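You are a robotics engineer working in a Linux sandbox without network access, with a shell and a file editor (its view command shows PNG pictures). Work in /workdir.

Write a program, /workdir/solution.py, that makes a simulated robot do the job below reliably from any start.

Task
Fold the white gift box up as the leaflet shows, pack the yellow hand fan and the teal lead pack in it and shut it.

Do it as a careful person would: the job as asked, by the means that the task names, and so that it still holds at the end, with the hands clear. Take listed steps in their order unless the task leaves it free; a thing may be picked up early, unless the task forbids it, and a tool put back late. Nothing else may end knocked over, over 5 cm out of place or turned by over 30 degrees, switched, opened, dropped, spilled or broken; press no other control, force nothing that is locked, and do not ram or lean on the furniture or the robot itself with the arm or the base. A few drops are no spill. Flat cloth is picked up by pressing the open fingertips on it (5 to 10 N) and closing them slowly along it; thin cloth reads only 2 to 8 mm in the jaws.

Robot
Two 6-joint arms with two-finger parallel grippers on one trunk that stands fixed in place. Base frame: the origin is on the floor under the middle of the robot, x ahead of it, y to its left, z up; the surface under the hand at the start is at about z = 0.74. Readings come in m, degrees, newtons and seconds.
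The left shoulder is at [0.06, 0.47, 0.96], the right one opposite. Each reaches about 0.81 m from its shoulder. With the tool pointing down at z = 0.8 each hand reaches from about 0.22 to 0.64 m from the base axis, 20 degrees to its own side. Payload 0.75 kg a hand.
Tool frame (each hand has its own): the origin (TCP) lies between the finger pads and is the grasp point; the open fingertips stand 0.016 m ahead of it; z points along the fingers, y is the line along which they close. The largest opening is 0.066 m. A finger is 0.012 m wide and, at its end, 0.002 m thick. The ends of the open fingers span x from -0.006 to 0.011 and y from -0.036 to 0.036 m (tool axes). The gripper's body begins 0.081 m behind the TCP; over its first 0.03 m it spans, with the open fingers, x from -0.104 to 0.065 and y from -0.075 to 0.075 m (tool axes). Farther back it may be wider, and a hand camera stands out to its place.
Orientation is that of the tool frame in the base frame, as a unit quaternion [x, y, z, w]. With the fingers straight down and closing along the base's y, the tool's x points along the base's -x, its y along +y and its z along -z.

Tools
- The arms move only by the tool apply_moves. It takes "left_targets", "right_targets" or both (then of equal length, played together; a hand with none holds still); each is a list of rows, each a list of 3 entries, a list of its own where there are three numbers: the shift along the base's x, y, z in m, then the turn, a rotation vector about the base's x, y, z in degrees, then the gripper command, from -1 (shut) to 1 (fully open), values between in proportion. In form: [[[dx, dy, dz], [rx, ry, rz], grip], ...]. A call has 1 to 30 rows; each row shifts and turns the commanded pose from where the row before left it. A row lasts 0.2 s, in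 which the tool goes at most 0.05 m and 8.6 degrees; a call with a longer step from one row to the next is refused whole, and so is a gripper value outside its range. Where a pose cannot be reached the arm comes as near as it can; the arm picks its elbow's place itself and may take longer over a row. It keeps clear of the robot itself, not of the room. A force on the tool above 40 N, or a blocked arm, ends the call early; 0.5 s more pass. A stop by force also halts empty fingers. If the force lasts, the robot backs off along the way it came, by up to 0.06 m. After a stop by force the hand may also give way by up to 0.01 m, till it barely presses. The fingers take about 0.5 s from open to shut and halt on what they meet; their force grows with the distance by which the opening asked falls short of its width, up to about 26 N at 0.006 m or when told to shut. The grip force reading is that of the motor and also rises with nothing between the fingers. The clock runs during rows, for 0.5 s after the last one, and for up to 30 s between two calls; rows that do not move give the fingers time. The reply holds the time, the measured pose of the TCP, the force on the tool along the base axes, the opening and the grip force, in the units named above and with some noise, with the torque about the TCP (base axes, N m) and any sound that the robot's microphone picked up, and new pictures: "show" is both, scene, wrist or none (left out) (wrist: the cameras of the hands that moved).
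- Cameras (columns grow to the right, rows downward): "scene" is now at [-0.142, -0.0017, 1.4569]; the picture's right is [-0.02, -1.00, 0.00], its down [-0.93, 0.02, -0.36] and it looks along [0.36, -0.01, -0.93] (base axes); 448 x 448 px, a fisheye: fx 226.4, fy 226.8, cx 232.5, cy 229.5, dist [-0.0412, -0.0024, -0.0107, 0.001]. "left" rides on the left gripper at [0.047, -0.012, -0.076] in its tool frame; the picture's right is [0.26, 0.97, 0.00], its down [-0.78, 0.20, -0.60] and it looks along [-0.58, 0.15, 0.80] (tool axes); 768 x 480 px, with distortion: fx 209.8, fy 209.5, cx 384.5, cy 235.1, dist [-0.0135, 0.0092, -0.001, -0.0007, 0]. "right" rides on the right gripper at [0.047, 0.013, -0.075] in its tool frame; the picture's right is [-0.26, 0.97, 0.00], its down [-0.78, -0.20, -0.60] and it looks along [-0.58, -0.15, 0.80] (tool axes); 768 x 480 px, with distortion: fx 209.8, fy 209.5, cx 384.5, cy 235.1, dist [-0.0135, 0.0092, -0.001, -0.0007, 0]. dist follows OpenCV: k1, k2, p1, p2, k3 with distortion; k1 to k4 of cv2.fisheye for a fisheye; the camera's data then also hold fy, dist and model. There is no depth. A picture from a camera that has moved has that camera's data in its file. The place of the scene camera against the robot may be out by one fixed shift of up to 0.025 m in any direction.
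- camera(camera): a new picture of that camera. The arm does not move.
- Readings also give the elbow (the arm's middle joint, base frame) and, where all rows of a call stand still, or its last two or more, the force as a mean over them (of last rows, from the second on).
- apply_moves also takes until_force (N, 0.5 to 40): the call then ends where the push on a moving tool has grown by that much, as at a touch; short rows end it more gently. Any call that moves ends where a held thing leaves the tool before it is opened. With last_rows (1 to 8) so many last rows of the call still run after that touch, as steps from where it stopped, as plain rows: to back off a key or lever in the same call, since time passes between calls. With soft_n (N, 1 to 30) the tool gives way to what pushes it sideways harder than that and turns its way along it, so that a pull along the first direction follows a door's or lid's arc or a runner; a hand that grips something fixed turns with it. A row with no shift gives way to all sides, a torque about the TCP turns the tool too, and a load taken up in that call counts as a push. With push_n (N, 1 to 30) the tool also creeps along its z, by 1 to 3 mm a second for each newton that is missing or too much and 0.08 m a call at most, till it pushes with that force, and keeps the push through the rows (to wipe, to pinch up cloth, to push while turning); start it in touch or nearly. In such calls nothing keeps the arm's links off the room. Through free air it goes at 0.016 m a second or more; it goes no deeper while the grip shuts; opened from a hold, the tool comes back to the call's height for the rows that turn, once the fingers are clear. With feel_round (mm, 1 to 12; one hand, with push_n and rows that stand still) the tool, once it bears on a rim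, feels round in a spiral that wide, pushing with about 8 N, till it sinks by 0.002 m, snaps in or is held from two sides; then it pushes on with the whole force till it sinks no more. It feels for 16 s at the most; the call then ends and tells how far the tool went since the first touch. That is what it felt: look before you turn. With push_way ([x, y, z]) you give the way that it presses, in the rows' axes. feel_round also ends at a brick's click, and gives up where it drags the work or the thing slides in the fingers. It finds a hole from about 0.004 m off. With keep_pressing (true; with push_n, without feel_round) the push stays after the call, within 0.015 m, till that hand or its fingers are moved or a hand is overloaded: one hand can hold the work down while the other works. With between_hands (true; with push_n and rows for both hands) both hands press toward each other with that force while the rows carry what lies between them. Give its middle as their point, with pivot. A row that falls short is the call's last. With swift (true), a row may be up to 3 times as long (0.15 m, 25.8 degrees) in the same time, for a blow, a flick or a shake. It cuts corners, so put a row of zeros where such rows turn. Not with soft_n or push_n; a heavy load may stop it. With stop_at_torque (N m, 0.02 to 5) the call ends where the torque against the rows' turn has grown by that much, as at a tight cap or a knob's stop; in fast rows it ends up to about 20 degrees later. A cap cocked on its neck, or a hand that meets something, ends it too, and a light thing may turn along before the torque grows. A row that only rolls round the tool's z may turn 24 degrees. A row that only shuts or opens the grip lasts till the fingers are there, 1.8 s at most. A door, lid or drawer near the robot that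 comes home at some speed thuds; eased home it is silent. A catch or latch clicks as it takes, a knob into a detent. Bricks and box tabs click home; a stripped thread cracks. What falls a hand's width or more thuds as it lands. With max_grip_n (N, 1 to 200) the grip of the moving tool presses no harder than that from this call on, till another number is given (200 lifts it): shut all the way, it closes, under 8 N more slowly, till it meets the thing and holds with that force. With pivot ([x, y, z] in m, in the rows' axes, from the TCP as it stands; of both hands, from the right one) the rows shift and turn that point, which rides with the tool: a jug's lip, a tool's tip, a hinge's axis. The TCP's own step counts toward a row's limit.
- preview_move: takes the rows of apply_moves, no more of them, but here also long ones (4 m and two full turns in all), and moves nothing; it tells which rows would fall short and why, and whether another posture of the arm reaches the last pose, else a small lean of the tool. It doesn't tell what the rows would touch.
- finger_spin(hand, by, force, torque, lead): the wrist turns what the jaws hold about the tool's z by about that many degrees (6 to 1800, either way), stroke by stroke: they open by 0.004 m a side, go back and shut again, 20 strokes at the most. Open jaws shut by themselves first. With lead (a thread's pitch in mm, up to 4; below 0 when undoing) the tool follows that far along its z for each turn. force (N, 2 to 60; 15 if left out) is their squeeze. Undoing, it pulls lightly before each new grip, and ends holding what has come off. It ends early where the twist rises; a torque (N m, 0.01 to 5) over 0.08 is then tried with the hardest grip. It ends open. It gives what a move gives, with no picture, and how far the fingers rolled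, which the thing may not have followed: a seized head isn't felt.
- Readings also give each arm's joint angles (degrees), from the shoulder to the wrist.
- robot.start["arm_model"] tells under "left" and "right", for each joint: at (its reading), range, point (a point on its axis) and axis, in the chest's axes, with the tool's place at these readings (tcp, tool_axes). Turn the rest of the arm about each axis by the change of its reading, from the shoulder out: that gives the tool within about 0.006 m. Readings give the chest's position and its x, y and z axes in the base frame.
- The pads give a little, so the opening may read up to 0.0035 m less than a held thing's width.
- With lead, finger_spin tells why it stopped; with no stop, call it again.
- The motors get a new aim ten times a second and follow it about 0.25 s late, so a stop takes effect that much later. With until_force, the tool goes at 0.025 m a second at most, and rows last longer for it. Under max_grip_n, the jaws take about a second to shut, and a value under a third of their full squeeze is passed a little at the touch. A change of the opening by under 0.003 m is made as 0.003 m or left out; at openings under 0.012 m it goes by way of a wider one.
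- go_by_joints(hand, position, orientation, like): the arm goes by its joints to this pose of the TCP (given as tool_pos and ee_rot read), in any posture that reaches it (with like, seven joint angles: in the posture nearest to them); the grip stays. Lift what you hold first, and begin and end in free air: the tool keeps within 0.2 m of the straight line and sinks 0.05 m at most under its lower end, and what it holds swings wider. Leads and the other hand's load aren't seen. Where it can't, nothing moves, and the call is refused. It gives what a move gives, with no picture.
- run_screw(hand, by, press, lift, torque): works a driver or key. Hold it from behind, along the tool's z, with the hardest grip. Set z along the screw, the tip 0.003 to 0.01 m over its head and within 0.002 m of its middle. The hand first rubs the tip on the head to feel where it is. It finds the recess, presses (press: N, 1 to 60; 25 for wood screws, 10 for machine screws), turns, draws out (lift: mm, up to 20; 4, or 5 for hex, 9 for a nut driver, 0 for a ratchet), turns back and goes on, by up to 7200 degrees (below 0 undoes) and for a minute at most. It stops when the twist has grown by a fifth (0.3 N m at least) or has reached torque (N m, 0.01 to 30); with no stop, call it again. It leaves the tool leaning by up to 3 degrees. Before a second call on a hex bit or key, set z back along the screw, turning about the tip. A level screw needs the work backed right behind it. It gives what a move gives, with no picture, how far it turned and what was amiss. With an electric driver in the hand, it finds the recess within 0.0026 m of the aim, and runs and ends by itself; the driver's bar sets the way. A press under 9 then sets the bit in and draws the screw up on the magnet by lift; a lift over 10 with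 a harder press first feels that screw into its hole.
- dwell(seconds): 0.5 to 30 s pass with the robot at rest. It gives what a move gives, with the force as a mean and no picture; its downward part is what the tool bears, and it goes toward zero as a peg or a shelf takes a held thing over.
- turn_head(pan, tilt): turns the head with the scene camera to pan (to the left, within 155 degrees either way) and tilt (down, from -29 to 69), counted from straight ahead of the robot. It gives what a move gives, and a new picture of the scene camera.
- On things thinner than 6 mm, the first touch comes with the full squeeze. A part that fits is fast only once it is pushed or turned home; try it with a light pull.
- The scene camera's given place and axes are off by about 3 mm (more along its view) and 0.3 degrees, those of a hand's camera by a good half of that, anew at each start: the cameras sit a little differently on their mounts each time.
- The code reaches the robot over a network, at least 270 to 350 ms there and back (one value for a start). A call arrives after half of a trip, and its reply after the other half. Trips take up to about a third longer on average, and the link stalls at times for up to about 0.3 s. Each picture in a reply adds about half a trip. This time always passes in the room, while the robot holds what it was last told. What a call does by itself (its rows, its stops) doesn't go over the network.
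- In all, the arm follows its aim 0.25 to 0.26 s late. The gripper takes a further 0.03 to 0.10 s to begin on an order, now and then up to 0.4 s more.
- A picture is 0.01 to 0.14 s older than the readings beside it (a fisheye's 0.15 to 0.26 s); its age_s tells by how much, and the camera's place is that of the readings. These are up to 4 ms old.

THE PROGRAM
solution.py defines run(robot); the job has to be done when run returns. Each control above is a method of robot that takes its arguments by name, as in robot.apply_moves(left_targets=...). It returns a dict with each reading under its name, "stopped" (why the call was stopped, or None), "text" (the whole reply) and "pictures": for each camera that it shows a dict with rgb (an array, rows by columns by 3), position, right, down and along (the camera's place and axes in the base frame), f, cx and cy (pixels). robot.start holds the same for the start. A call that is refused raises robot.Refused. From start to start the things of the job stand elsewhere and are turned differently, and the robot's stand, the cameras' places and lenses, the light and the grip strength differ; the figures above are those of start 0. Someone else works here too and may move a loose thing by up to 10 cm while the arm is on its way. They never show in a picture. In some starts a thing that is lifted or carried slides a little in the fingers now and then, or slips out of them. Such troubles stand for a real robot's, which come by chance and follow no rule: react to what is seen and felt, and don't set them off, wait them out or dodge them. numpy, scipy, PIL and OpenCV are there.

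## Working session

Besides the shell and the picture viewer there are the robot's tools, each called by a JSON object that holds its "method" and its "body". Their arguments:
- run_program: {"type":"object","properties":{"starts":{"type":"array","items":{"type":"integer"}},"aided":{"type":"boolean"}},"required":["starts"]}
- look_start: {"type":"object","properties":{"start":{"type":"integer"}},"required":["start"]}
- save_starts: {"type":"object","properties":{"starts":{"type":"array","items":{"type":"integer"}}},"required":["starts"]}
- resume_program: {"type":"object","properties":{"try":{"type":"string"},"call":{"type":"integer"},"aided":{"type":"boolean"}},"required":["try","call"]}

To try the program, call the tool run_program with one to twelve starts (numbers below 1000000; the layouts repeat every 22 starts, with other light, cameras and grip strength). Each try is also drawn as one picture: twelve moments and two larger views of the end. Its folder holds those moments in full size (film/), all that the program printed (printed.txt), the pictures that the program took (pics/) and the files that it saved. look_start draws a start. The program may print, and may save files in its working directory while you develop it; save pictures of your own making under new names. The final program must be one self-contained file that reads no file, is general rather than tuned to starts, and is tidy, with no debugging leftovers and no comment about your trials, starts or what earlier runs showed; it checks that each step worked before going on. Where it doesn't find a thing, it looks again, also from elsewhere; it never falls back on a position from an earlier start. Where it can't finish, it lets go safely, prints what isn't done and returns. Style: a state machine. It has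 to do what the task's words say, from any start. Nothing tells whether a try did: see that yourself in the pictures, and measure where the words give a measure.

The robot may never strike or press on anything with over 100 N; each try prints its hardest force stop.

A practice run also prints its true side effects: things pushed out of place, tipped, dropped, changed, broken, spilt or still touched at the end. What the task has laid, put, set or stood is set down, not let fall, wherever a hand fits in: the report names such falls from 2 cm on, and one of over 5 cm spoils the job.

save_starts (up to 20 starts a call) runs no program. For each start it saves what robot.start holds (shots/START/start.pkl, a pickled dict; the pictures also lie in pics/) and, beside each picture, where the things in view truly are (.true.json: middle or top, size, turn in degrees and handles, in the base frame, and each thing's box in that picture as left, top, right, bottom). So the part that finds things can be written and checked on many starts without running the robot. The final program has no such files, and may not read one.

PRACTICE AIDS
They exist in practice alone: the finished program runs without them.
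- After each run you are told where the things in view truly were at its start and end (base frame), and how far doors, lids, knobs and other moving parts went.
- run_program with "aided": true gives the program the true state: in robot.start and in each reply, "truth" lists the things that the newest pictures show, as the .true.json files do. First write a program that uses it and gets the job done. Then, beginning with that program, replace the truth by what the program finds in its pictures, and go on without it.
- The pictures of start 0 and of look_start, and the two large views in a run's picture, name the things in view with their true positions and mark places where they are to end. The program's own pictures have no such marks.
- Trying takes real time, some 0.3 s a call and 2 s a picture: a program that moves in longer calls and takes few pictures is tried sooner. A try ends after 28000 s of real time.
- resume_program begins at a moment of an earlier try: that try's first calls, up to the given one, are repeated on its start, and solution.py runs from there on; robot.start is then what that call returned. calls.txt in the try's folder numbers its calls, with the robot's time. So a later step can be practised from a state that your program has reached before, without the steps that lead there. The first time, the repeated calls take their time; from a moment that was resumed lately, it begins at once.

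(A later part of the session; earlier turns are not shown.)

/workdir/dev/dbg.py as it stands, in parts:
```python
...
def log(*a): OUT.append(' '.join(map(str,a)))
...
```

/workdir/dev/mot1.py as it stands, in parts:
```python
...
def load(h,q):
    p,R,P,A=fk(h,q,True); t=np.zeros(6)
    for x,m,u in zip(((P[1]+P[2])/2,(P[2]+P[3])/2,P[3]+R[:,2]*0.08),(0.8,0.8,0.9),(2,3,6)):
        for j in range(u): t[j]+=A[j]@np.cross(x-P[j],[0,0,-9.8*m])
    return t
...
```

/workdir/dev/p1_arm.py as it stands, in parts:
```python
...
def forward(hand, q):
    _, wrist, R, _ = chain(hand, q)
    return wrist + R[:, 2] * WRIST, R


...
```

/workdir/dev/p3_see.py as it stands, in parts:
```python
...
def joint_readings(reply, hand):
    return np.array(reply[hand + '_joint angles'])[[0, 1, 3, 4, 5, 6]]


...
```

```bash
cd /workdir; cat dev/t3.py; cat dev/dry.py; cat dev/dall; grep "^==" runs/075_start22/dbg.txt; cat runs/075_start23/dbg.txt | cut -c1-170 | head -260
```

```text
import sys
exec(open('/workdir/dev/dry.py').read().split("if __name__=='__main__':\n    a=sys")[0])
exec(open('/workdir/dev/st.py').read()); import base64; d=pickle.loads(base64.b64decode(STATE[0]))
m=Dry(d['box']['place']); m.box.folds.update(d['box']['folds']); m.headroom=d['headroom']; m.tb=(376,-2,4); m.gauge=0; m.eyes=sys.argv[2] if len(sys.argv)>2 else ''
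m.goal={h:Pose(**g) for h,g in d['goal'].items()}; m.q={h:m.goal[h].joints(h) for h in HANDS}; m.shape=None; m.reply['left_ft_force']=0
m.places={t:d['places'][t.name] for t in THINGS}; m.changes=lambda:''
if len(sys.argv)>3: m.only=list(map(int,sys.argv[3:]))
exec(open('/workdir/dev/%s.py'%sys.argv[1]).read()); body(m)
if m.ims: sheet(m.ims,5)
"""dry.py x,y,yaw|all step,step [eyes] [moves] : kinematic dry run, reports reach and clearance, draws the end pose of moves"""
import sys,os
exec(open(os.path.dirname(os.path.abspath(__file__))+'/viewer.py').read().split("if __name__")[0])
for f in('p5_hands','p6_job','p7_pack','p8_lid','dbg')+tuple(os.environ.get('X','').split()): exec(open(f'{D}/{f}.py').read())
LAY=[(365,-142,-29),(305,-15,-31),(312,18,4),(331,29,-7),(338,-105,30),(341,78,-24),(259,34,-14),(337,9,-9),(296,-35,-16),(299,-58,-15),(323,2,-30),(291,80,13),(318,58,-6),(332,-47,0),(254,22,5),(297,-46,2),(283,-63,-4),(281,18,-10),(287,-13,-6),(329,-56,24),(282,-70,-24),(286,-5,-23)]
TH=[((522,285,-55),(353,-448,29)),((439,250,139),(326,-320,-145)),((448,446,-15),(440,-285,-155)),((549,343,13),(421,-259,108)),((510,328,47),(312,-442,-11)),((553,484,107),(510,-275,-106)),((428,422,74),(420,-283,80)),((540,305,-92),(391,-346,-88)),((388,401,90),(542,-295,-152)),((451,248,-67),(295,-485,-116)),((339,397,154),(363,-354,-33)),((433,377,113),(486,-211,34)),((437,383,13),(570,-195,61)),((507,245,-12),(480,-331,77)),((250,371,147),(374,-389,-11)),((504,304,-79),(413,-484,146)),((380,341,-58),(405,-329,-14)),((514,338,-45),(490,-234,69)),((450,432,-149),(424,-341,107)),((431,339,126),(320,-406,152)),((406,406,-71),(278,-391,-70)),((312,425,110),(352,-410,-48))]
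def find_thing(t,m,near=None): return m.places[t]
class Dry(Shutting):
    def __init__(s,place):
        s.box=Box(place); s.clicks=0; s.ims=[]; s.t=0; s.n=0; s.eyes=''; s.only=None; s.headroom=120; s.shape=None; s.mute=False; s.near='right'; s.places={}
        s.goal={h:Pose([310,SIDE[h]*130+np.clip(place[1],-60,60),850],rot_x(-SIDE[h]*30)@rot_z(-SIDE[h]*50)@tool_axes(-UP,Y),66) for h in HANDS}; s.q={h:s.goal[h].joints(h) for h in HANDS}
        s.reply={'text':'click','stopped':None}
    def pose(s,h): return s.goal[h]
    def settle(s,*a): pass
    def stage(s,n,*a): getattr(s,n)(*a)
    def view(s,c): return s
    def holds(s,*a): return True
    def roof_angles(s,h): return 128,120
    def gap(s,h): return max(s.goal[h].gap,9)
    def felt(s,h): return s.goal[h].force
    def call(s,*a,**k): pass
    def look(s,*a,**k): return dict.fromkeys(NAMES,50)
    def move(s,paths,step=30,turn=7,rest=0,**k):
        tag=caller(); s.n+=1; s.clicks+=1; W={}; free='travel' in tag or 'let_go' in tag
        paths={h:p if isinstance(p,list) else [p] for h,p in paths.items()}
        B=box_solids(s.shape if s.shape and not free else s.box)
        for i in range(max(map(len,paths.values()))):
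            legs={h:(s.goal[h],p[min(i,len(p)-1)]) for h,p in paths.items()}
            n=1+int(max(max(np.linalg.norm(b.tip-a.tip)/step,np.linalg.norm(to_vector(b.axes@a.axes.T))/turn) for a,b in legs.values())); s.t+=n*.2
            for j in range(1,n+1):
                for h,(a,b) in legs.items():
                    s.goal[h]=a.toward(b,j/n); q=s.goal[h].joints(h,s.q[h])
                    if q is None: W[h+' UNREACH']=s.goal[h].tip; continue
                    if (q<JOINT_MIN).any() or (q>JOINT_MAX).any() or np.abs(q-s.q[h]).max()>60: W[h+' LIMIT']=q.round()
                    if q[4]<15: W[h+' singular']=min(W.get(h+' singular',99),round(q[4]))
                    if q[2]<30: W[h+' stretched']=round(q[2])
                    s.q[h]=q
                if (j==n or j%3==0) and not s.mute:
                    S={h:hand_solids(s.goal[h],h) for h in HANDS}
                    hits=[('L'+a,'R'+b,d) for a,b,d in near(S['left'],S['right'],24)]
                    for h in paths:
                        hits+=[(h[0]+a,b,d) for a,b,d in near(S[h],ROOM,22) if not(b=='table' and(a[0]=='f' or d>12))]
                        if free: hits+=[(h[0]+a,b,d) for a,b,d in near(S[h],B,3) if not(a[0]=='f' and b=='floor')]
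                    for a,b,d in hits: W[a+'/'+b]=min(W.get(a+'/'+b,99),d)
        s.t+=0.9+rest*.2
        for h in HANDS if not s.mute else():
            for a,b,d in near(hand_solids(s.goal[h],h),B,5):
                if a[0]!='f' or a=='fore' or (d<.01 and os.environ.get('F')): W[h[0]+a+'/'+b]=d
        if W and not s.mute: print(' ',s.n,tag,str(W).replace("'",'').replace('array',''))
        if(s.only is None and not free) or s.n in(s.only or()): s.ims+=[draw(s.shape if s.shape and not free else s.box,s.goal,s.box.axes@EYES[e],text='%d %s'%(s.n,tag),size=(260,240),scale=.6) for e in s.eyes if not s.mute]
        if free: s.shape=None
        return True
if __name__=='__main__':
    a=sys.argv[1]
    for place in LAY if a=='all' else [LAY[int(i)] for i in a.split(',')]:
        m=Dry(place); m.places=dict(zip((HAND_FAN,LEAD_PACK),np.array(TH[LAY.index(place)],float))); m.eyes=sys.argv[3] if len(sys.argv)>3 else ''; print(LAY.index(place),place)
        if len(sys.argv)>4: m.only=list(map(int,sys.argv[4:]))
        for step in sys.argv[2].split(','): m.mute=step[0]=='_'; eval('m.'+step.lstrip('_').replace(';',',')+('' if step[-1]==')' else '()'))
    print('time',round(m.t))
    if m.ims: sheet(m.ims,5 if len(m.eyes)==1 else 6 if len(m.eyes)==3 else 4)
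#!/bin/bash
# dall LAYOUTS STEPS : dry runs, two at a time
cd /workdir; echo $1 | tr ',' '\n' | xargs -P2 -I{} sh -c "OMP_NUM_THREADS=1 timeout 120 python3 dev/dry.py {} '$2' > /tmp/dry_{}.txt 2>&1"; for i in $(echo $1 | tr ',' ' '); do grep -v '^time' /tmp/dry_$i.txt | cut -c1-220; done
== survey 0 t0
== clear_table 9 t19
== wings 22 t48
== back_wall 58 t135
== front_wall 85 t191
== ears back 106 t245
== ears front 118 t280
== squeeze_front_ears 130 t314
== side left True 137 t331
== side right False 177 t423
== pack <<run_path>.Thing object at 0x7f3292fa4ec0> 208 t499
== pack <<run_path>.Thing object at 0x7f3296d7f750> 227 t543
== fold_wings 239 t572
== swing_lid 243 t587
== tuck_flap 258 t620
== survey 0 t0
#6 survey<survey | box=(305,-15,-31.0,0) fan=(439,250,774,139,3) pack=(326,-320,751,-145,0)
box [299.7 -18.9 -31.2] gauge [-5.3 -3.9 -0.2]
== clear_table 9 t19
  . seen lead pack [ 317.7 -323.    34.1] 2.29245161440417 0.37999999999999545
#12 take<park r e[0 0 0] | 
#13 take<park r e[-1  1 -3] w22.4 | 
  . width 22.4
#14 bear<park r e[-2  1 -1] w22.4 | pack=(324,-320,767,-145,0)
#15 bear<park r e[-3  1 -1] w22.4 | pack=(427,-370,769,-179,0)
#16 settle<park r e[-2  1 -1] w22.4 | pack=(428,-370,769,-179,0)
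#17 bear<park r e[-1  0 -1] w22.4 | pack=(429,-369,754,-179,0)
#18 park<clear_tabl r e[-1  0 -1] | pack=(429,-369,751,-179,0)
#19 park<clear_tabl r e[1 1 1] | 
  . seen hand fan [438.5 241.4 139.4] 2.6090606085953434 -0.7199999999999989
#23 take<park l e[1 0 1] | 
#24 take<park l e[-1  0 -1] w33.3 | 
  . width 33.300000000000004
#25 bear<park l e[-2 -1 -2] w33.3 | fan=(438,250,788,139,3)
#26 bear<park l e[ 1 -1  0] w33.3 | fan=(423,458,777,-180,7)
#27 bear<park l e[0 0 7] w33.3 | fan=(421,459,773,-179,0)
#28 park<clear_tabl l e[1 0 8] | fan=(421,460,774,-179,1)
#29 park<clear_tabl l e[-3 -1 -2] | 
== wings 29 t60
#32 hold<hold_blank l e[-1 -1  1] | 
#35 scoop<crease_win r e[-3  0 -1] | 
  . edge [-3.6 65.8 -1. ]
#36 scoop<crease_win r e[-4  0 -1] | rw=2
#37 scoop<crease_win r e[0 0 3] | 
#38 scoop<crease_win r e[0 1 1] | 
  . MISSED
#40 scoop<crease_win r e[-3  0  0] | 
  . edge [-3.6 65.2 -0.2]
#41 scoop<crease_win r e[-2  1 -1] | rw=24
#42 scoop<crease_win r e[0 1 3] | 
#43 scoop<crease_win r e[0 2 0] | 
  . MISSED
#45 scoop<crease_win r e[-4 -5  1] | 
  . edge [-4.5 60.5  0.5]
#46 scoop<crease_win r e[-2  2 -1] | rw=26
#47 scoop<crease_win r e[2 0 2] | 
#48 scoop<crease_win r e[1 1 0] | 
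  . MISSED
#51 scoop<crease_win r e[-5 -7  2] | 
  . edge [-5.1 58.3  1.2]
#52 scoop<crease_win r e[-2  0 -2] | rw=65
#53 scoop<crease_win r e[ 0 -1  2] | rw=86
#54 scoop<crease_win r e[0 0 3] w0.7 | rw=88
#55 crease_win<wings r e[ 0  2 -1] | rw=172
#56 crease_win<wings r e[-1 -1  2] | rw=90
#58 pinch_wing<wings r e[-1 -1 -1] w0.7 | rw=88
#59 let_go<wings l e[-1  1  0] | 
#61 carry<wings r e[ 0  2 -1] w0.7 | box=(296,3,0.0,0)
#62 release_wi<wings r e[-1  0  2] | 
  look 63 t141 [291.  -2.  -0.] err [ 0.  -1.  -0.2] 130 
#66 hold<hold_blank r e[-1  0  0] | 
#68 scoop<crease_win l e[-2 -1 -1] | box=(296,2,0.0,0)
  . edge [-2.5 64.6 -0.8]
#69 scoop<crease_win l e[-8 -7 -5] | 
#70 scoop<crease_win l e[ 0 -2  4] | 
#71 scoop<crease_win l e[-1  0 -2] | 
  . MISSED
#73 scoop<crease_win l e[-2 -2  0] | 
  . edge [-2.3 63.7 -0.7]
#74 scoop<crease_win l e[-10  -7  -4] | 
#75 scoop<crease_win l e[ 1 -3  5] | 
#76 scoop<crease_win l e[-1  0 -2] | 
  . MISSED
#78 scoop<crease_win l e[-3 -2 -1] | 
  . edge [-3.3 63.  -0.9]
#79 scoop<crease_win l e[-9 -5 -6] | box=(296,2,-1.0,0) lw=66
#80 scoop<crease_win l e[0 0 2] | lw=83
#81 scoop<crease_win l e[ 1 -1  3] w0.7 | lw=86
#82 crease_win<wings l e[-1  2  1] | lw=172
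#83 crease_win<wings l e[ 0 -1  3] | lw=91
== back_wall 83 t189
#85 pinch_wing<back_wall l e[-1 -3 -2] w1.0 | lw=87
#86 travel<hold | box=(296,2,0.0,0)
#88 hold<back_wall r e[-1  1 -1] | 
#89 back_wall<stage l e[-1 -3 -1] w1.0 | back=20 lw=70
#90 back_wall<stage l e[-1 -3 -3] w1.0 | back=43 box=(296,1,0.0,0) lw=45
#91 back_wall<stage l e[-2 -3 -1] w1.0 | back=63 lid=-15 lw=36
#92 back_wall<stage l e[-1 -2 -1] w1.0 | back=42 lid=-33
#93 back_wall<stage l e[-1 -1 -2] w1.0 | box=(295,1,0.0,0) lid=-44 lw=40
#94 back_wall<stage l e[-4 -2  1] w1.0 | back=71 lid=-68 lw=50
#95 back_wall<stage l e[-4 -2  0] w1.0 | back=93 lid=-86 lw=60
#96 back_wall<stage l e[-5 -2  1] w1.0 | back=107 lid=-95 lw=70
#97 back_wall<stage r e[-1  0 -2] | back=102 box=(289,-1,0.0,0) lid=-91
#98 back_wall<stage l e[-5 -5  4] w1.0 | back=145 box=(288,-1,1.0,0) lbe=-4 lid=-120 lw=88 rbe=-4
#99 back_wall<stage r e[-2  0  1] | back=148 lbe=-13 lid=-124 rbe=-13 rw=84
#100 back_wall<stage l e[ 1 -4  1] w1.0 r e[ 0 -1  8] | back=157 box=(288,0,1.0,0) lbe=-30 lid=-138 rbe=-30
#101 back_wall<stage l e[-2 -3 -2] w1.0 r e[-1 -1  5] | back=159 box=(287,0,2.0,0) lbe=-48 lid=-140 rbe=-48
#102 back_wall<stage l e[-5 -3 -3] w1.0 r e[-3  0  2] | back=162 box=(287,0,1.0,0) lbe=-61 rbe=-61
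#103 back_wall<stage l e[-5 -2 -1] w1.0 r e[ 0  1 -1] | back=151 box=(285,2,1.0,0) lbe=-42 lid=-131 rbe=-42 rw=80
#104 travel<back_wall | lbe=-36 rbe=-36 rw=70
#105 back_wall<stage l e[-1  1 -2] w1.0 | back=80 box=(281,8,-1.0,2) lbe=-30 lid=-86 rbe=-25
#106 carry<back_wall l e[-2  0 -4] w1.0 | back=77 box=(391,10,-1.0,1) lid=-82 rbe=-19
#107 back_wall<stage l e[0 0 3] w1.0 | box=(389,10,0.0,3) lw=86 rbe=-22 ro=2
#108 release_wi<back_wall l e[-1  1 -4] | box=(389,10,0.0,0) lw=82 ro=0
  look 111 t247 [384.   5.  -0.] err [ 0.6 -0.7 -0.3] 243 back=78/77(24) lid=-83/-82(6) lw=86/82(22) rw=83/70(6) lbe=-29/-30(19) rbe=-22/-22(21)
== front_wall 111 t247
#114 hold<front_wall l e[ 0  1 -1] | back=80 box=(390,10,0.0,0) lbe=-27
#117 scoop<front_wall r e[3 3 0] | box=(392,9,1.0,0)
  . edge [-71.9   3.8  -0. ]
#118 scoop<front_wall r e[ 8  7 -3] | box=(394,8,2.0,0) lbe=-29
#119 scoop<front_wall r e[ 3 -1  3] | 
#120 scoop<front_wall r e[ 2 -2  3] | 
  . MISSED
#123 scoop<front_wall r e[7 3 0] | box=(395,8,2.0,0)
  . edge [-68.2   3.6  -0.2]
#124 scoop<front_wall r e[ 4  3 -3] | back=82 box=(395,8,3.0,0) front=62
#125 scoop<front_wall r e[ 1 -2  2] | front=80
#126 scoop<front_wall r e[ 3 -2  2] w1.0 | front=84
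#127 front_wall<stage r e[-1 -3  8] | box=(395,7,3.0,0) front=153 lfe=-32 rfe=-32
#128 front_wall<stage r e[-1 -2  0] | front=162 lfe=-72 rfe=-72
#129 front_wall<stage r e[-2 -1 -1] | lfe=-74 rfe=-74
#130 front_wall<stage r e[ 2 -1  2] | front=92 lfe=-38 rfe=-38
#131 travel<front_wall | lbe=-31
#133 let_go<front_wall l e[-3  0  3] | 
  look 136 t307 [389.   3.   2.] err [-0.5 -0.4 -0.4] 308 front=91/92(0) back=82/82(23) lid=-82/-82(4) lfe=-38/-38(17) lbe=-30/-31(23) rfe=-38/-38(23) rbe=-23/-23(21)
== ears back 136 t307
#137 travel<ears | back=77 lid=-85 rw=76
#138 ears<stage l e[-3  0 -3] w1.0 r e[-1 -1 -2] w1.0 | back=80 box=(392,9,3.0,0) lw=88 rw=86
#139 ears<stage l e[-2 -1 -2] w0.7 r e[-2 -2  0] w0.7 | back=88 box=(394,7,4.0,0) lbe=78 lw=81 rbe=80
#140 ears<stage l e[-5  1 -2] w1.0 | lbe=151 lid=-91
#141 ears<stage l e[-1 -2  0] w0.7 | lbe=85
#142 ears<stage r e[-2 -2  0] w0.7 | box=(394,7,3.0,1) rbe=156
#143 ears<stage r e[ 1 -2  3] w0.7 | back=86 box=(396,7,4.0,1) rbe=87
#144 ears<stage l e[-2  0  1] r e[ 0 -1  2] | back=80 box=(395,7,4.0,0) lbe=80 rbe=82
  look 148 t340 [390.   2.   4.] err [ 0.5 -1.2 -0.2] 299 front=90/91(0) back=78/80(29) lid=-89/-91(10) lfe=-37/-38(8) lbe=80/80(17) rfe=-37/-38(24) rbe=79/82(19)
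== ears front 148 t340
#151 ears<stage l e[-1 -1  0] w0.7 r e[ 0 -2  0] w0.7 | box=(396,7,4.0,0)
#152 ears<stage l e[-2  0  0] w0.7 r e[-1 -2  0] w0.7 | back=77 box=(393,7,4.0,1) front=88 lfe=80 rfe=79
#153 ears<stage l e[-1 -1  0] w0.7 | box=(394,8,4.0,1) lfe=132
#154 ears<stage l e[0 0 2] w0.7 | box=(395,7,4.0,1) lfe=71
#155 ears<stage r e[ 0 -1  2] w1.0 | rfe=130
#156 ears<stage r e[ 1 -2  4] w0.7 | box=(396,8,4.0,2) front=86 rfe=72
#157 ears<stage l e[-1  2  2] r e[0 1 3] | box=(396,8,4.0,0) lfe=68 rfe=67
  look 161 t375 [390.   3.   4.] err [-0.7 -1.2 -0.1] 291 front=86/86(5) back=77/78(30) lid=-87/-91(11) lfe=72/68(10) lbe=80/80(17) rfe=74/67(14) rbe=80/82(19)
== squeeze_front_ears 161 t375
#163 squeeze_fr<stage l e[-1  3 -2] r e[ 2  3 -3] | box=(396,15,5.0,0) front=89 lfe=166 rfe=156
#164 squeeze_fr<stage l e[0 0 1] r e[1 1 1] | box=(393,21,3.0,0) lfe=87 rfe=82
  look 168 t393 [388.  16.   3.] err [ 0.4 -1.  -0.1] 323 front=88/88(10) back=75/77(31) lid=-85/-91(17) lfe=90/87(14) lbe=76/80(13) rfe=88/82(14) rbe=79/81(20)
== side left True 168 t393
#169 travel<hold | lid=-85
#170 hold<side r e[-2  2 -2] | 
#172 scoop<crease_sid l e[-2 -1 -1] | 
  . edge [-2.5 72.1 -0.8]
#173 scoop<crease_sid l e[-5 -3 -3] | li=4 lt=-2
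#174 scoop<crease_sid l e[ 0 -1  0] | 
#175 scoop<crease_sid l e[ 0 -3  1] | 
  . MISSED
#176 travel<scoop | box=(394,21,3.0,0)
#177 scoop<crease_sid l e[-3 -1 -1] | 
  . edge [-3.6 72.2 -0.7]
#178 scoop<crease_sid l e[-3 -4 -2] | li=40 lo=8 lt=16
#179 scoop<crease_sid l e[ 2  1 -1] | li=77 lo=0 lt=9
#180 scoop<crease_sid l e[3 0 1] w0.7 | lo=2
#181 crease_sid<side l e[ 1  3 -3] w0.7 | back=74 box=(393,21,3.0,0) lbe=88 lfe=89 li=4 lo=86 lt=0
#182 crease_sid<side l e[2 0 1] | lbe=86 li=24 lo=78 lt=3
#183 crease_sid<side l e[1 1 1] w1.0 | lbe=88 li=4 lo=86
#184 crease_sid<side l e[ 1 -1  0] w1.4 | lbe=80 lfe=87 li=15 lo=6 lt=86
#185 crease_sid<side l e[ 2 -2  1] | li=22 lo=33 lt=45
#186 crease_sid<side l e[-1  0  2] | box=(393,22,3.0,0) lo=30
#187 roll_side<side l e[1 1 1] | 
#188 roll_side<side l e[ 0 -1  1] | li=37 lo=47 lt=51
#189 let_go<roll_side r e[ 1 -1 -1] | 
  look 191 t457 [388.  17.   3.] err [-0.1 -1.2  0.2] 141 front=88/88(0) back=74/74(14) lid=-85/-85(1) rbe=79/81(14) rfe=89/82(14)
#193 square_bac<roll_side r e[-1 -1 -2] w0.7 | box=(394,21,3.0,0) rbe=79
#194 square_bac<roll_side r e[-1  0  0] w0.7 | back=89 box=(393,20,3.0,0) lbe=86 rbe=85
#195 square_bac<roll_side r e[-6 -2 -2] w0.7 | back=92 box=(392,22,2.0,0) lbe=88 lt=49
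#196 roll_side<side l e[0 0 0] | box=(387,22,4.0,0) lbe=90 lfe=90 li=32 lo=90 lt=45 rbe=87
#197 roll_side<side l e[ 2 -1  1] | box=(383,19,5.0,0) rbe=89
#198 roll_side<side l e[-1 -1  1] | li=39 lt=54
#199 roll_side<side l e[ 1 -2  1] | li=62 lt=61
#200 roll_side<side l e[-1 -3  1] | box=(382,19,5.0,0) li=78 lt=69
#201 roll_side<side l e[-1 -3  1] | box=(383,19,5.0,0) li=84 lt=80
#202 roll_side<side l e[-2 -3 -1] | li=99 lt=73
#203 seat_side<side l e[ 1 -3  1] | box=(383,23,3.0,0) rbe=87
#204 seat_side<side l e[2 0 1] w5.6 | box=(384,23,3.0,0) li=108
#205 seat_side<side l e[ 0  0 -1] w5.6 | box=(383,23,3.0,0)
#206 ease_back<seat_side r e[ 0  0 -1] w0.7 | back=88 box=(383,23,4.0,0)
  !! 207 None ['heard: click, click']
#207 seat_side<side l e[-3  0 -2] w6.3 | box=(382,23,4.0,0) li=91 lt=89
#208 seat_side<side l e[-2  1 -6] | box=(382,24,4.0,0) lt=87
#209 seat_side<side l e[-1 -1 -1] | 
#210 side<stage r e[-1 -1  0] | back=91 box=(388,23,4.0,0) rbe=82
  look 214 t498 [383.  19.   3.] err [-0.2 -0.3 -0.4] 230 lid=-84/-85(12) lw=82/81(17) rw=86/86(12)
== side right False 214 t498
#216 hold<side l e[-3  1 -1] | 
#218 scoop<crease_sid r e[-5 -2 -1] | 
  . edge [-5.5 71.4 -1.3]
#219 scoop<crease_sid r e[-5 -1 -3] | ri=39 ro=6 rt=17
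#220 scoop<crease_sid r e[1 3 0] | ri=69 ro=0 rt=11
#221 scoop<crease_sid r e[2 0 3] w0.7 | box=(388,24,4.0,0) ri=74 ro=2
#222 crease_sid<side r e[ 0  2 -2] w0.7 | back=89 box=(387,23,3.0,0) li=93 rbe=89 rfe=89 ri=4 ro=86 rt=1
#223 crease_sid<side r e[ 1  2 -2] | ri=22 ro=76 rt=4
#224 crease_sid<side r e[1 2 0] w1.4 | ri=5 ro=85
#225 crease_sid<side r e[ 0 -2  2] w1.0 | rbe=82 rfe=82 ro=7 rt=93
#226 crease_sid<side r e[0 0 1] | ri=19 ro=31 rt=48
#227 crease_sid<side r e[0 0 1] | 
#228 roll_side<side r e[-3  1 -1] | 
#229 roll_side<side r e[-2  0 -1] | rbe=84 rfe=85 ri=36 ro=44 rt=57
#230 roll_side<side r e[-1  1  0] | rbe=89 rfe=89 ri=29 ro=89 rt=48
#231 roll_side<side r e[-1  0 -1] | rt=51
#232 roll_side<side r e[-2  0  1] | box=(387,22,3.0,0) ri=37 rt=60
#233 roll_side<side r e[ 0 -1 -2] | box=(387,23,3.0,0) ri=51 rt=75
#234 roll_side<side r e[-1  0  0] | ri=60 rt=88
#235 roll_side<side r e[-1  0 -1] | ri=67 rt=98
#236 roll_side<side r e[-1 -2  0] | ri=73 rt=94
#237 seat_side<side r e[ 0 -1  0] | ri=100 rt=75
#238 seat_side<side r e[-1 -1  1] w5.6 | box=(387,22,3.0,0) ri=106
  !! 239 None ['heard: click, click']
#239 seat_side<side r e[-3 -1  4] w5.9 | ri=92 rt=88
#240 seat_side<side r e[-2  2 -2] | 
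#241 seat_side<side r e[-1  0  1] | 
#242 side<stage l e[ 1 -1 -1] | 
  look 246 t575 [382.  18.   3.] err [-0.1 -0.5 -0.3] 191 lid=-86/-85(10) lw=87/80(13) rw=99/86(6)
== pack <<run_path>.Thing object at 0x7f088ada4ec0> 246 t575
  . seen lead pack [ 420.1 -373.6  180. ] 1.4415993509822005 0.0
#249 take<pack r e[-1  1 -1] | 
#250 take<pack r e[-1  0 -1] w22.4 | pack=(429,-370,751,-179,0)
  . width 22.4
#251 bear<pack r e[-2 -1 -1] w22.4 | pack=(427,-369,766,-179,0)
#252 travel<pack | pack=(388,78,845,-177,13)
#253 settle<travel | pack=(389,78,851,-177,14)
#254 bear<pack r e[ 2  1 -3] w22.4 | pack=(390,75,762,-177,14)
#255 bear<pack r e[2 0 0] w22.4 | pack=(390,75,755,-177,14)
#256 pack<stage r e[ 2  1 -2] | pack=(390,77,753,-177,0)
#257 pack<stage r e[ 0 -1  2] | pack=(390,73,753,-177,0)
== pack <<run_path>.Thing object at 0x7f088eb7f750> 258 t603
  . seen hand fan [421.7 454.9 180.2] 1.7284270912676318 0.20000000000001705
#262 take<pack l e[1 1 2] | 
#263 take<pack l e[ 0  0 -2] w33.3 | fan=(421,460,774,-180,0)
  . width 33.300000000000004
#264 bear<pack l e[-3  0 -3] w33.3 | fan=(419,460,787,-180,1)
#265 travel<pack | fan=(384,21,878,93,11)
#266 settle<travel | fan=(384,22,875,93,12)
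#267 bear<pack l e[-2  0 -2] w33.3 | fan=(384,21,794,93,11)
#268 bear<pack l e[-2  0  0] w33.3 | fan=(384,21,786,93,11)
#269 pack<stage l e[-3  1 -3] | 
#270 pack<stage l e[-2  0  3] | 
== fold_wings 271 t633
#274 fold_wings<stage l e[ 0  2 -1] r e[-1  0 -1] | back=91 box=(390,19,3.0,1) fan=(386,18,787,93,12) lid=-69 lw=158 pack=(392,70,754,-177,1) rw=165
  . wings 10.1 10.1
#275 fold_wings<stage l e[ 0  1 -1] r e[-2  0  0] | box=(384,2,0.0,0) fan=(379,2,786,90,11) pack=(387,53,753,180,0)
#276 fold_wings<stage l e[1 0 1] r e[0 0 1] | box=(383,2,0.0,2) fan=(377,1,788,90,12) lid=-40 pack=(387,53,756,180,2)
== swing_lid 276 t650
#277 unclamp_wi<swing_lid l e[ 0 -1  1] | box=(384,2,-1.0,2) lw=89 pack=(387,52,755,179,2)
  look 279 t653 [375.  -2.  -1.] err [-3.8 -0.1  0.2] 394 lid=-35/-40(10)
#280 swing_lid<stage l e[-2 -1 -1] | 
#281 swing_lid<stage l e[0 0 0] w0.7 | pack=(387,52,755,180,2)
#282 unclamp_wi<swing_lid r e[-2 -1  1] | box=(384,1,-1.0,2) fan=(377,1,787,90,12) lid=-38 pack=(387,52,755,179,2) rw=96
#283 swing_lid<stage r e[-3  0 -1] | fan=(378,1,787,90,12) pack=(387,52,754,179,2)
#284 swing_lid<stage r e[-3  2 -4] | box=(382,2,0.0,2) fan=(376,1,788,90,12) flap=2 lid=-41 pack=(385,52,756,-180,2) ri=87
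#285 swing_lid<stage l e[-2 -3  3] w1.0 | box=(384,0,-1.0,1) fan=(378,0,788,89,12) flap=16 lid=-15 pack=(388,51,755,179,1)
#286 swing_lid<stage l e[-3 -2  2] w1.0 | fan=(378,-1,787,89,12) flap=46 lid=6 ri=85
#287 swing_lid<stage l e[-1 -3  0] w0.7 | fan=(379,-1,787,89,12) flap=73 lid=18 pack=(388,50,755,179,1)
#288 swing_lid<stage l e[-1 -2 -1] w0.7 | box=(384,0,-1.0,0) flap=96 lid=26 pack=(388,50,754,179,1)
#289 swing_lid<stage l e[-1 -1 -2] w0.7 | box=(384,-1,-1.0,0) fan=(379,-1,786,89,12) flap=72 lid=19 pack=(389,50,754,179,0)
```

```bash
cd /workdir; cat > dev/slide.py <<'E'
import sys,pickle,glob,os
D='/workdir/dev'
for f in('p1_arm','p2_box','p3_see'): exec(open(f'{D}/{f}.py').read())
np.set_printoptions(precision=0,suppress=True,linewidth=200)
for d in sorted(sum([glob.glob(f'/workdir/runs/{a}*') for a in sys.argv[1:]],[])):
    if not os.path.exists(d+'/log.pkl'): continue
    L=pickle.load(open(d+'/log.pkl','rb')); out=[]; ref={}
    for l in L:
        for h,key,w in(('left','fan',33.3),('right','pack',22.4)):
            r=l['r']; held=abs(r[h+'_width']*1000-w)<3 and l['goal'][h]['gap']==0
            t=[v for k,v in l['tt'].items() if key in k]
            if not held or not t:
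                if h in ref: out.append('%s#%d %s'%(key,ref[h][2],np.array(max(ref[h][1],key=lambda v:np.abs(v).max())))); del ref[h]
                continue
            p,R=forward(h,joint_readings(r,h)+l['error'][h][:6]); c=(np.array(t[0]['centre'])*1000-l['gauge']*[-1,-1,0]*0-p+np.r_[l['gauge'][:2],0])@R
            if h not in ref: ref[h]=(c,[c*0],l['n'])
            ref[h][1].append(c-ref[h][0])
    print(d[-11:],' '.join(out))
E
python3 dev/slide.py 072 075; grep -n "seen\|^==" runs/075_start36/dbg.txt | cut -c1-100; grep -n -B3 -A6 "left the tool\|slipped" runs/072_start31/dbg.txt | cut -c1-200 | head -30
```

```text
072_start22 fan#13 [-1.  2. -0.]
072_start23 pack#13 [-1.  4. -1.] fan#23 [ 2. -0. -0.]
072_start24 pack#13 [-0.  2. -0.] pack#195 [5. 1. 1.] fan#208 [-5. -2.  1.]
072_start25 pack#13 [-1.  2.  0.] fan#22 [1. 0. 2.] pack#232 [ 0.  4. -1.] fan#246 [-1. -2.  1.]
072_start26 fan#14 [-5.  3.  1.]
072_start27 pack#13 [-1.  0.  1.] fan#25 [ 0. -1.  2.] pack#212 [ 0. -2. -1.] fan#226 [ 2. -1. -0.]
072_start28 pack#13 [-3.  4. -1.] fan#22 [ 3. -2. -0.] pack#235 [4. 1. 2.] fan#250 [-1. -2. -3.]
072_start29 pack#13 [ 0. -2. -0.] fan#22 [-5. -1. -0.] pack#244 [-1.  2. -0.] fan#258 [ 1. -2. -2.]
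072_start30 pack#13 [2. 1. 1.] fan#23 [-6.  2. -1.]
072_start31 pack#13 [-2.  1. -2.] fan#22 [0. 0. 1.]
072_start32 pack#14 [1. 0. 0.] fan#28 [-1. -2. -0.]
072_start33 pack#13 [-1.  1.  0.] fan#22 [2. 3. 1.] pack#223 [ 5. -0. -3.] fan#237 [-3.  0. -1.]
075_start22 fan#17 [-1.  1.  1.] pack#219 [-1.  2. -1.] fan#232 [-2. -3. -1.]
075_start23 pack#13 [-1.  4. -0.] fan#24 [-0. -0. 14.] pack#250 [ 4. -0.  1.] fan#263 [-3.  0.  1.]
075_start24 pack#13 [-1.  2.  0.] pack#196 [ 3. -1.  1.] fan#208 [-3. -2. -0.]
075_start25 pack#13 [1. 1. 2.] fan#22 [-1.  0.  0.] pack#247 [-7. -1. -1.] fan#259 [-2. -3.  0.]
075_start26 fan#14 [-6.  4. -1.] pack#235 [3. 6. 1.] fan#246 [7. 1. 0.]
075_start27 pack#13 [-0.  1.  1.] fan#25 [ 1. -2.  1.] pack#229 [-3. -0. -1.] fan#240 [ 2. -0. -1.]
075_start30 pack#13 [0. 2. 1.] fan#23 [-5.  1. -1.] pack#217 [-8. -0.  1.] fan#230 [ 3. -1.  1.]
075_start32 pack#16 [ 0. -1. -0.] fan#26 [ 0. -2.  1.] pack#232 [-4.  0.  0.] fan#245 [4. 2. 1.]
075_start34 pack#13 [ 2. -4.  0.] fan#23 [-2.  2.  0.] pack#247 [-7. -1. -0.] fan#260 [ 5. -1.  2.]
075_start35 pack#13 [-1.  6.  4.] fan#23 [ 3. -1.  1.]
075_start36 fan#13 [-1. -2.  1.] pack#213 [-3.  0. -0.] fan#226 [ 2.  3. -0.]
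075_start37 fan#15 [-0. -2. -1.] pack#221 [-3. -1. -2.] fan#235 [-3. -0.  2.]
1:== survey 0 t0
4:== clear_table 9 t19
5:  . seen hand fan [256.5 367.3 146.4] 2.444807703893363 -0.4000000000000057
15:== wings 19 t41
43:== back_wall 53 t121
67:== front_wall 80 t178
86:== ears back 102 t234
96:== ears front 113 t266
105:== squeeze_front_ears 124 t298
109:== side left True 130 t314
149:== side right False 176 t413
179:== pack <<run_path>.Thing object at 0x7f3838cc8ec0> 209 t491
180:  . seen lead pack [ 375.6 -388.   168.4] 1.0995984746104341 -0.2599999999999909
190:== pack <<run_path>.Thing object at 0x7f3839543750> 220 t518
192:  . seen hand fan [408.7 501.3 193.5] 47.66325245620049 13.5
194:  . seen hand fan [406.7 519.8 197.6] 18.599170149013123 4.099999999999994
205:== fold_wings 234 t552
210:== swing_lid 238 t566
225:== tuck_flap 253 t601
16-#22 take<park l e[-1  0 -3] w33.3 | fan=(450,247,774,-68,0)
17-  . width 33.300000000000004
18-#23 bear<park l e[-1 -1 -1] w33.3 | fan=(450,246,791,-67,0)
19:  !! 24 stopped in row 9 (left hand): the held thing left the tool; the commanded pose is now the measured one []
```

```bash
cd /workdir; cp -r dev dev_bak_075; grep -h "heard" runs/07[25]_*/dbg.txt | sed 's/.*\[//' | sort | uniq -c; for s in 22 23 24 25 26 27 30 32 34 36 37; do echo -n "$s: "; grep -A40 "== tuck_flap" runs/075_start$s/dbg.txt | grep "roof\|look" | awk '{if($2=="roof") printf "(%.0f %.0f) ",$3,$4}'; grep -A60 "== tuck_flap" runs/075_start$s/dbg.txt | grep "tuck_flap<stage l" | tail -7 | sed 's/.* l e/e/; s/|.*//' | tr -d '\n'; tail -1 runs/075_start$s/printed.txt | grep -o "flap=[0-9]*\| lid=[0-9-]*" | tr '\n' ' '; echo; done; cat dev/t7.py; sed -n 1,200p dev/viewer.py | head -30
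```

```text
     36 'heard: click, click']
22: (121 122) (127 122) (136 124) (145 125) e[ 3 -1  1] e[-3 -2 -2] e[-3 -1 -3] e[ 1 -2  4] e[ 5 -2 10] e[ 6 -1 10] e[ 0 -1  0] flap=98  lid=80 
23: (121 122) (129 121) (135 124) (143 124) e[ 2 -4  4] e[-2 -4  0] e[-1 -3 -3] e[-1 -2 -3] e[-1  0 -4] e[ 0  1 -5] e[ 2 -2  2] flap=88  lid=92 
24: (120 118) (127 119) (136 119) (147 121) e[-1 -3  2] e[-4 -1 -1] e[-3 -1  0] e[-3  0 -1] e[-3  2 -4] e[-3  3 -4] e[-1  0  0] flap=88  lid=92 
25: (123 118) (131 116) (138 117) (145 119) e[1 1 2] e[-3  1 -2] e[-3  1 -4] e[-2  2 -5] e[-2  4 -4] e[-3  5 -5] e[0 1 0] flap=88  lid=91 
26: (122 124) (127 123) (129 126) (138 127) e[5 0 8] e[7 3 9] e[-3  1 -1] e[-3  1 -2] e[-3  4 -4] e[-3  5 -5] e[0 1 1] flap=88  lid=92 
27: (120 125) (127 126) (132 128) (142 129) e[4 0 3] e[1 0 2] e[-1  1 -2] e[-2  1 -3] e[-2  3 -4] e[-2  4 -5] e[0 0 0] flap=88  lid=92 
30: (121 117) (128 117) (136 118) (144 119) e[ 2 -2  3] e[-3 -3  1] e[-4 -2 -1] e[-4 -1 -3] e[-3  1 -5] e[-3  2 -5] e[-2 -3  1] flap=88  lid=92 
32: (124 124) (130 120) (136 123) (144 124) e[1 3 3] e[-4  2 -2] e[-4  3 -5] e[-4  3 -5] e[-3  4 -3] e[-3  5 -4] e[0 1 0] flap=88  lid=92 
34: (118 119) (127 117) (137 119) (145 121) e[1 1 4] e[0 0 5] e[-2  2  1] e[-2  1  0] e[-2  4 -3] e[-2  5 -5] e[1 1 2] flap=88  lid=91 
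36: (119 117) (125 117) (134 118) (146 120) e[ 1 -2  3] e[ 5 -2 10] e[ 0 -2  0] e[-1 -1 -1] e[-1  1 -3] e[-1  2 -4] e[ 0 -2  4] flap=88  lid=91 
37: (121 123) (128 120) (137 123) (145 123) e[1 0 3] e[-2 -1  1] e[-1  0 -1] e[-2  2 -2] e[-2  3 -4] e[-1  5 -5] e[-1  1  1] flap=88  lid=92 
import sys,pickle,glob,time
for f in('p1_arm','p2_box','p3_see','p3t_things'): exec(open(f'/workdir/dev/{f}.py').read())
np.set_printoptions(precision=0,suppress=True,linewidth=200)
def short(n): return n if ' ' not in n else ''.join(w[0] for w in n.split())
def looks(r):
    L=pickle.load(open(r+'/log.pkl','rb')); G=[]; cur=[]
    for l in L:
        if l['tag'].startswith('look') or l['tag'].startswith('view'): cur.append(l)
        elif cur: G.append(cur); cur=[]
    return G+[cur]*bool(cur)
def views_of(g):
    V=[]
    for l in g:
        for c in l['r']['pictures']: v=View(c,l['r']); v.locate(l['error'][c]); V.append(v)
    return V
if __name__=='__main__':
  rng=np.random.default_rng(1)
  for r in sys.argv[1:]:
    for g in looks('/workdir/runs/'+r):
        l=g[-1]; V=views_of(g); O=Outlines(V); st=pickle.loads(l['state']); b=Box(**st['box'])
        true=Box(np.array(l['tb'][:3])+l['gauge'],{f:l['tf'].get(f,0) for f in FOLDS})
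        b2=b.copy(); a=rng.uniform(0,6.28); b2.place+=[80*np.cos(a),80*np.sin(a),rng.uniform(-20,20)]
        t=time.time(); f=O.search(b2,(60,60,20),{}); dt=time.time()-t
        print(r[-2:],l['n'],l['tag'][:16],''.join(v.name[0] for v in V),'misfit belief %.0f true %.0f shifted %.0f'%(O.misfit(b),O.misfit(true),O.misfit(b2)),'found',f.place-true.place,'%.1fs'%dt)
import os,pickle,sys
D=os.path.dirname(os.path.abspath(__file__))
if 'Pose' not in globals():
    for f in('p1_arm','p2_box','p3_see','p3t_things','p4_move'): exec(open(f'{D}/{f}.py').read())
from scipy.spatial import ConvexHull
def cub(x,y,z): return np.array([[a,b,c] for a in x for b in y for c in z],float)
def parts(gap):
    P={}
    for s in(1,-1):
        P['f%+d'%s]=np.vstack([cub((-3.5,8.5),(0,2),(16,)),cub((-32,32),(5,26),(-50,)),cub((-25,25),(5,22),(-78,))])*[1,s,1]+[0,s*gap/2,0]
    P['rail']=cub((-33,28),(-75,75),(-78,-101)); P['cam']=cub((28,65),(-25,25),(-72,-95)); P['d405']=cub((-104,-33),(-22,22),(-88,-135)); P['body']=cub((-30,30),(-30,30),(-101,-200))
    return P
def hand_solids(pose,hand=None):
    p=pose.tip-pose.axes@TIP; S={k:v@pose.axes.T+p for k,v in parts(pose.gap).items()}
    if hand:
        q=pose.joints(hand,np.array([50,30,90,0,60,0]))
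        if q is not None:
            e,w,R,ax=chain(hand,q); c=cub((-25,25),(-25,25),(-25,25)); S['fore']=np.vstack([c+e,c+w])
    return S
def box_solids(box):
    return {n:np.vstack([np.c_[PANELS[n][3],np.full(len(PANELS[n][3]),z)] for z in(-.75,.75)])@R.T+t for n,(R,t) in box.frames().items()}
def dist(A,B):
    """GJK-like (Frank-Wolfe) distance between convex point sets; 0 when they overlap"""
    x=A.mean(0)-B.mean(0); S=[]
    from scipy.optimize import nnls
    for i in range(30):
        s=A[np.argmin(A@x)]-B[np.argmax(B@x)]
        if x@x-x@s<1e-2*max(np.linalg.norm(x),1e-3): break
        S.append(s); M=np.array(S).T; w,_=nnls(np.vstack([M,np.full(len(S),1e4)]),np.r_[0,0,0,1e4]); x=M@w/w.sum(); S=[a for a,b in zip(S,w) if b>0]
        if x@x<1e-4: return 0.
```

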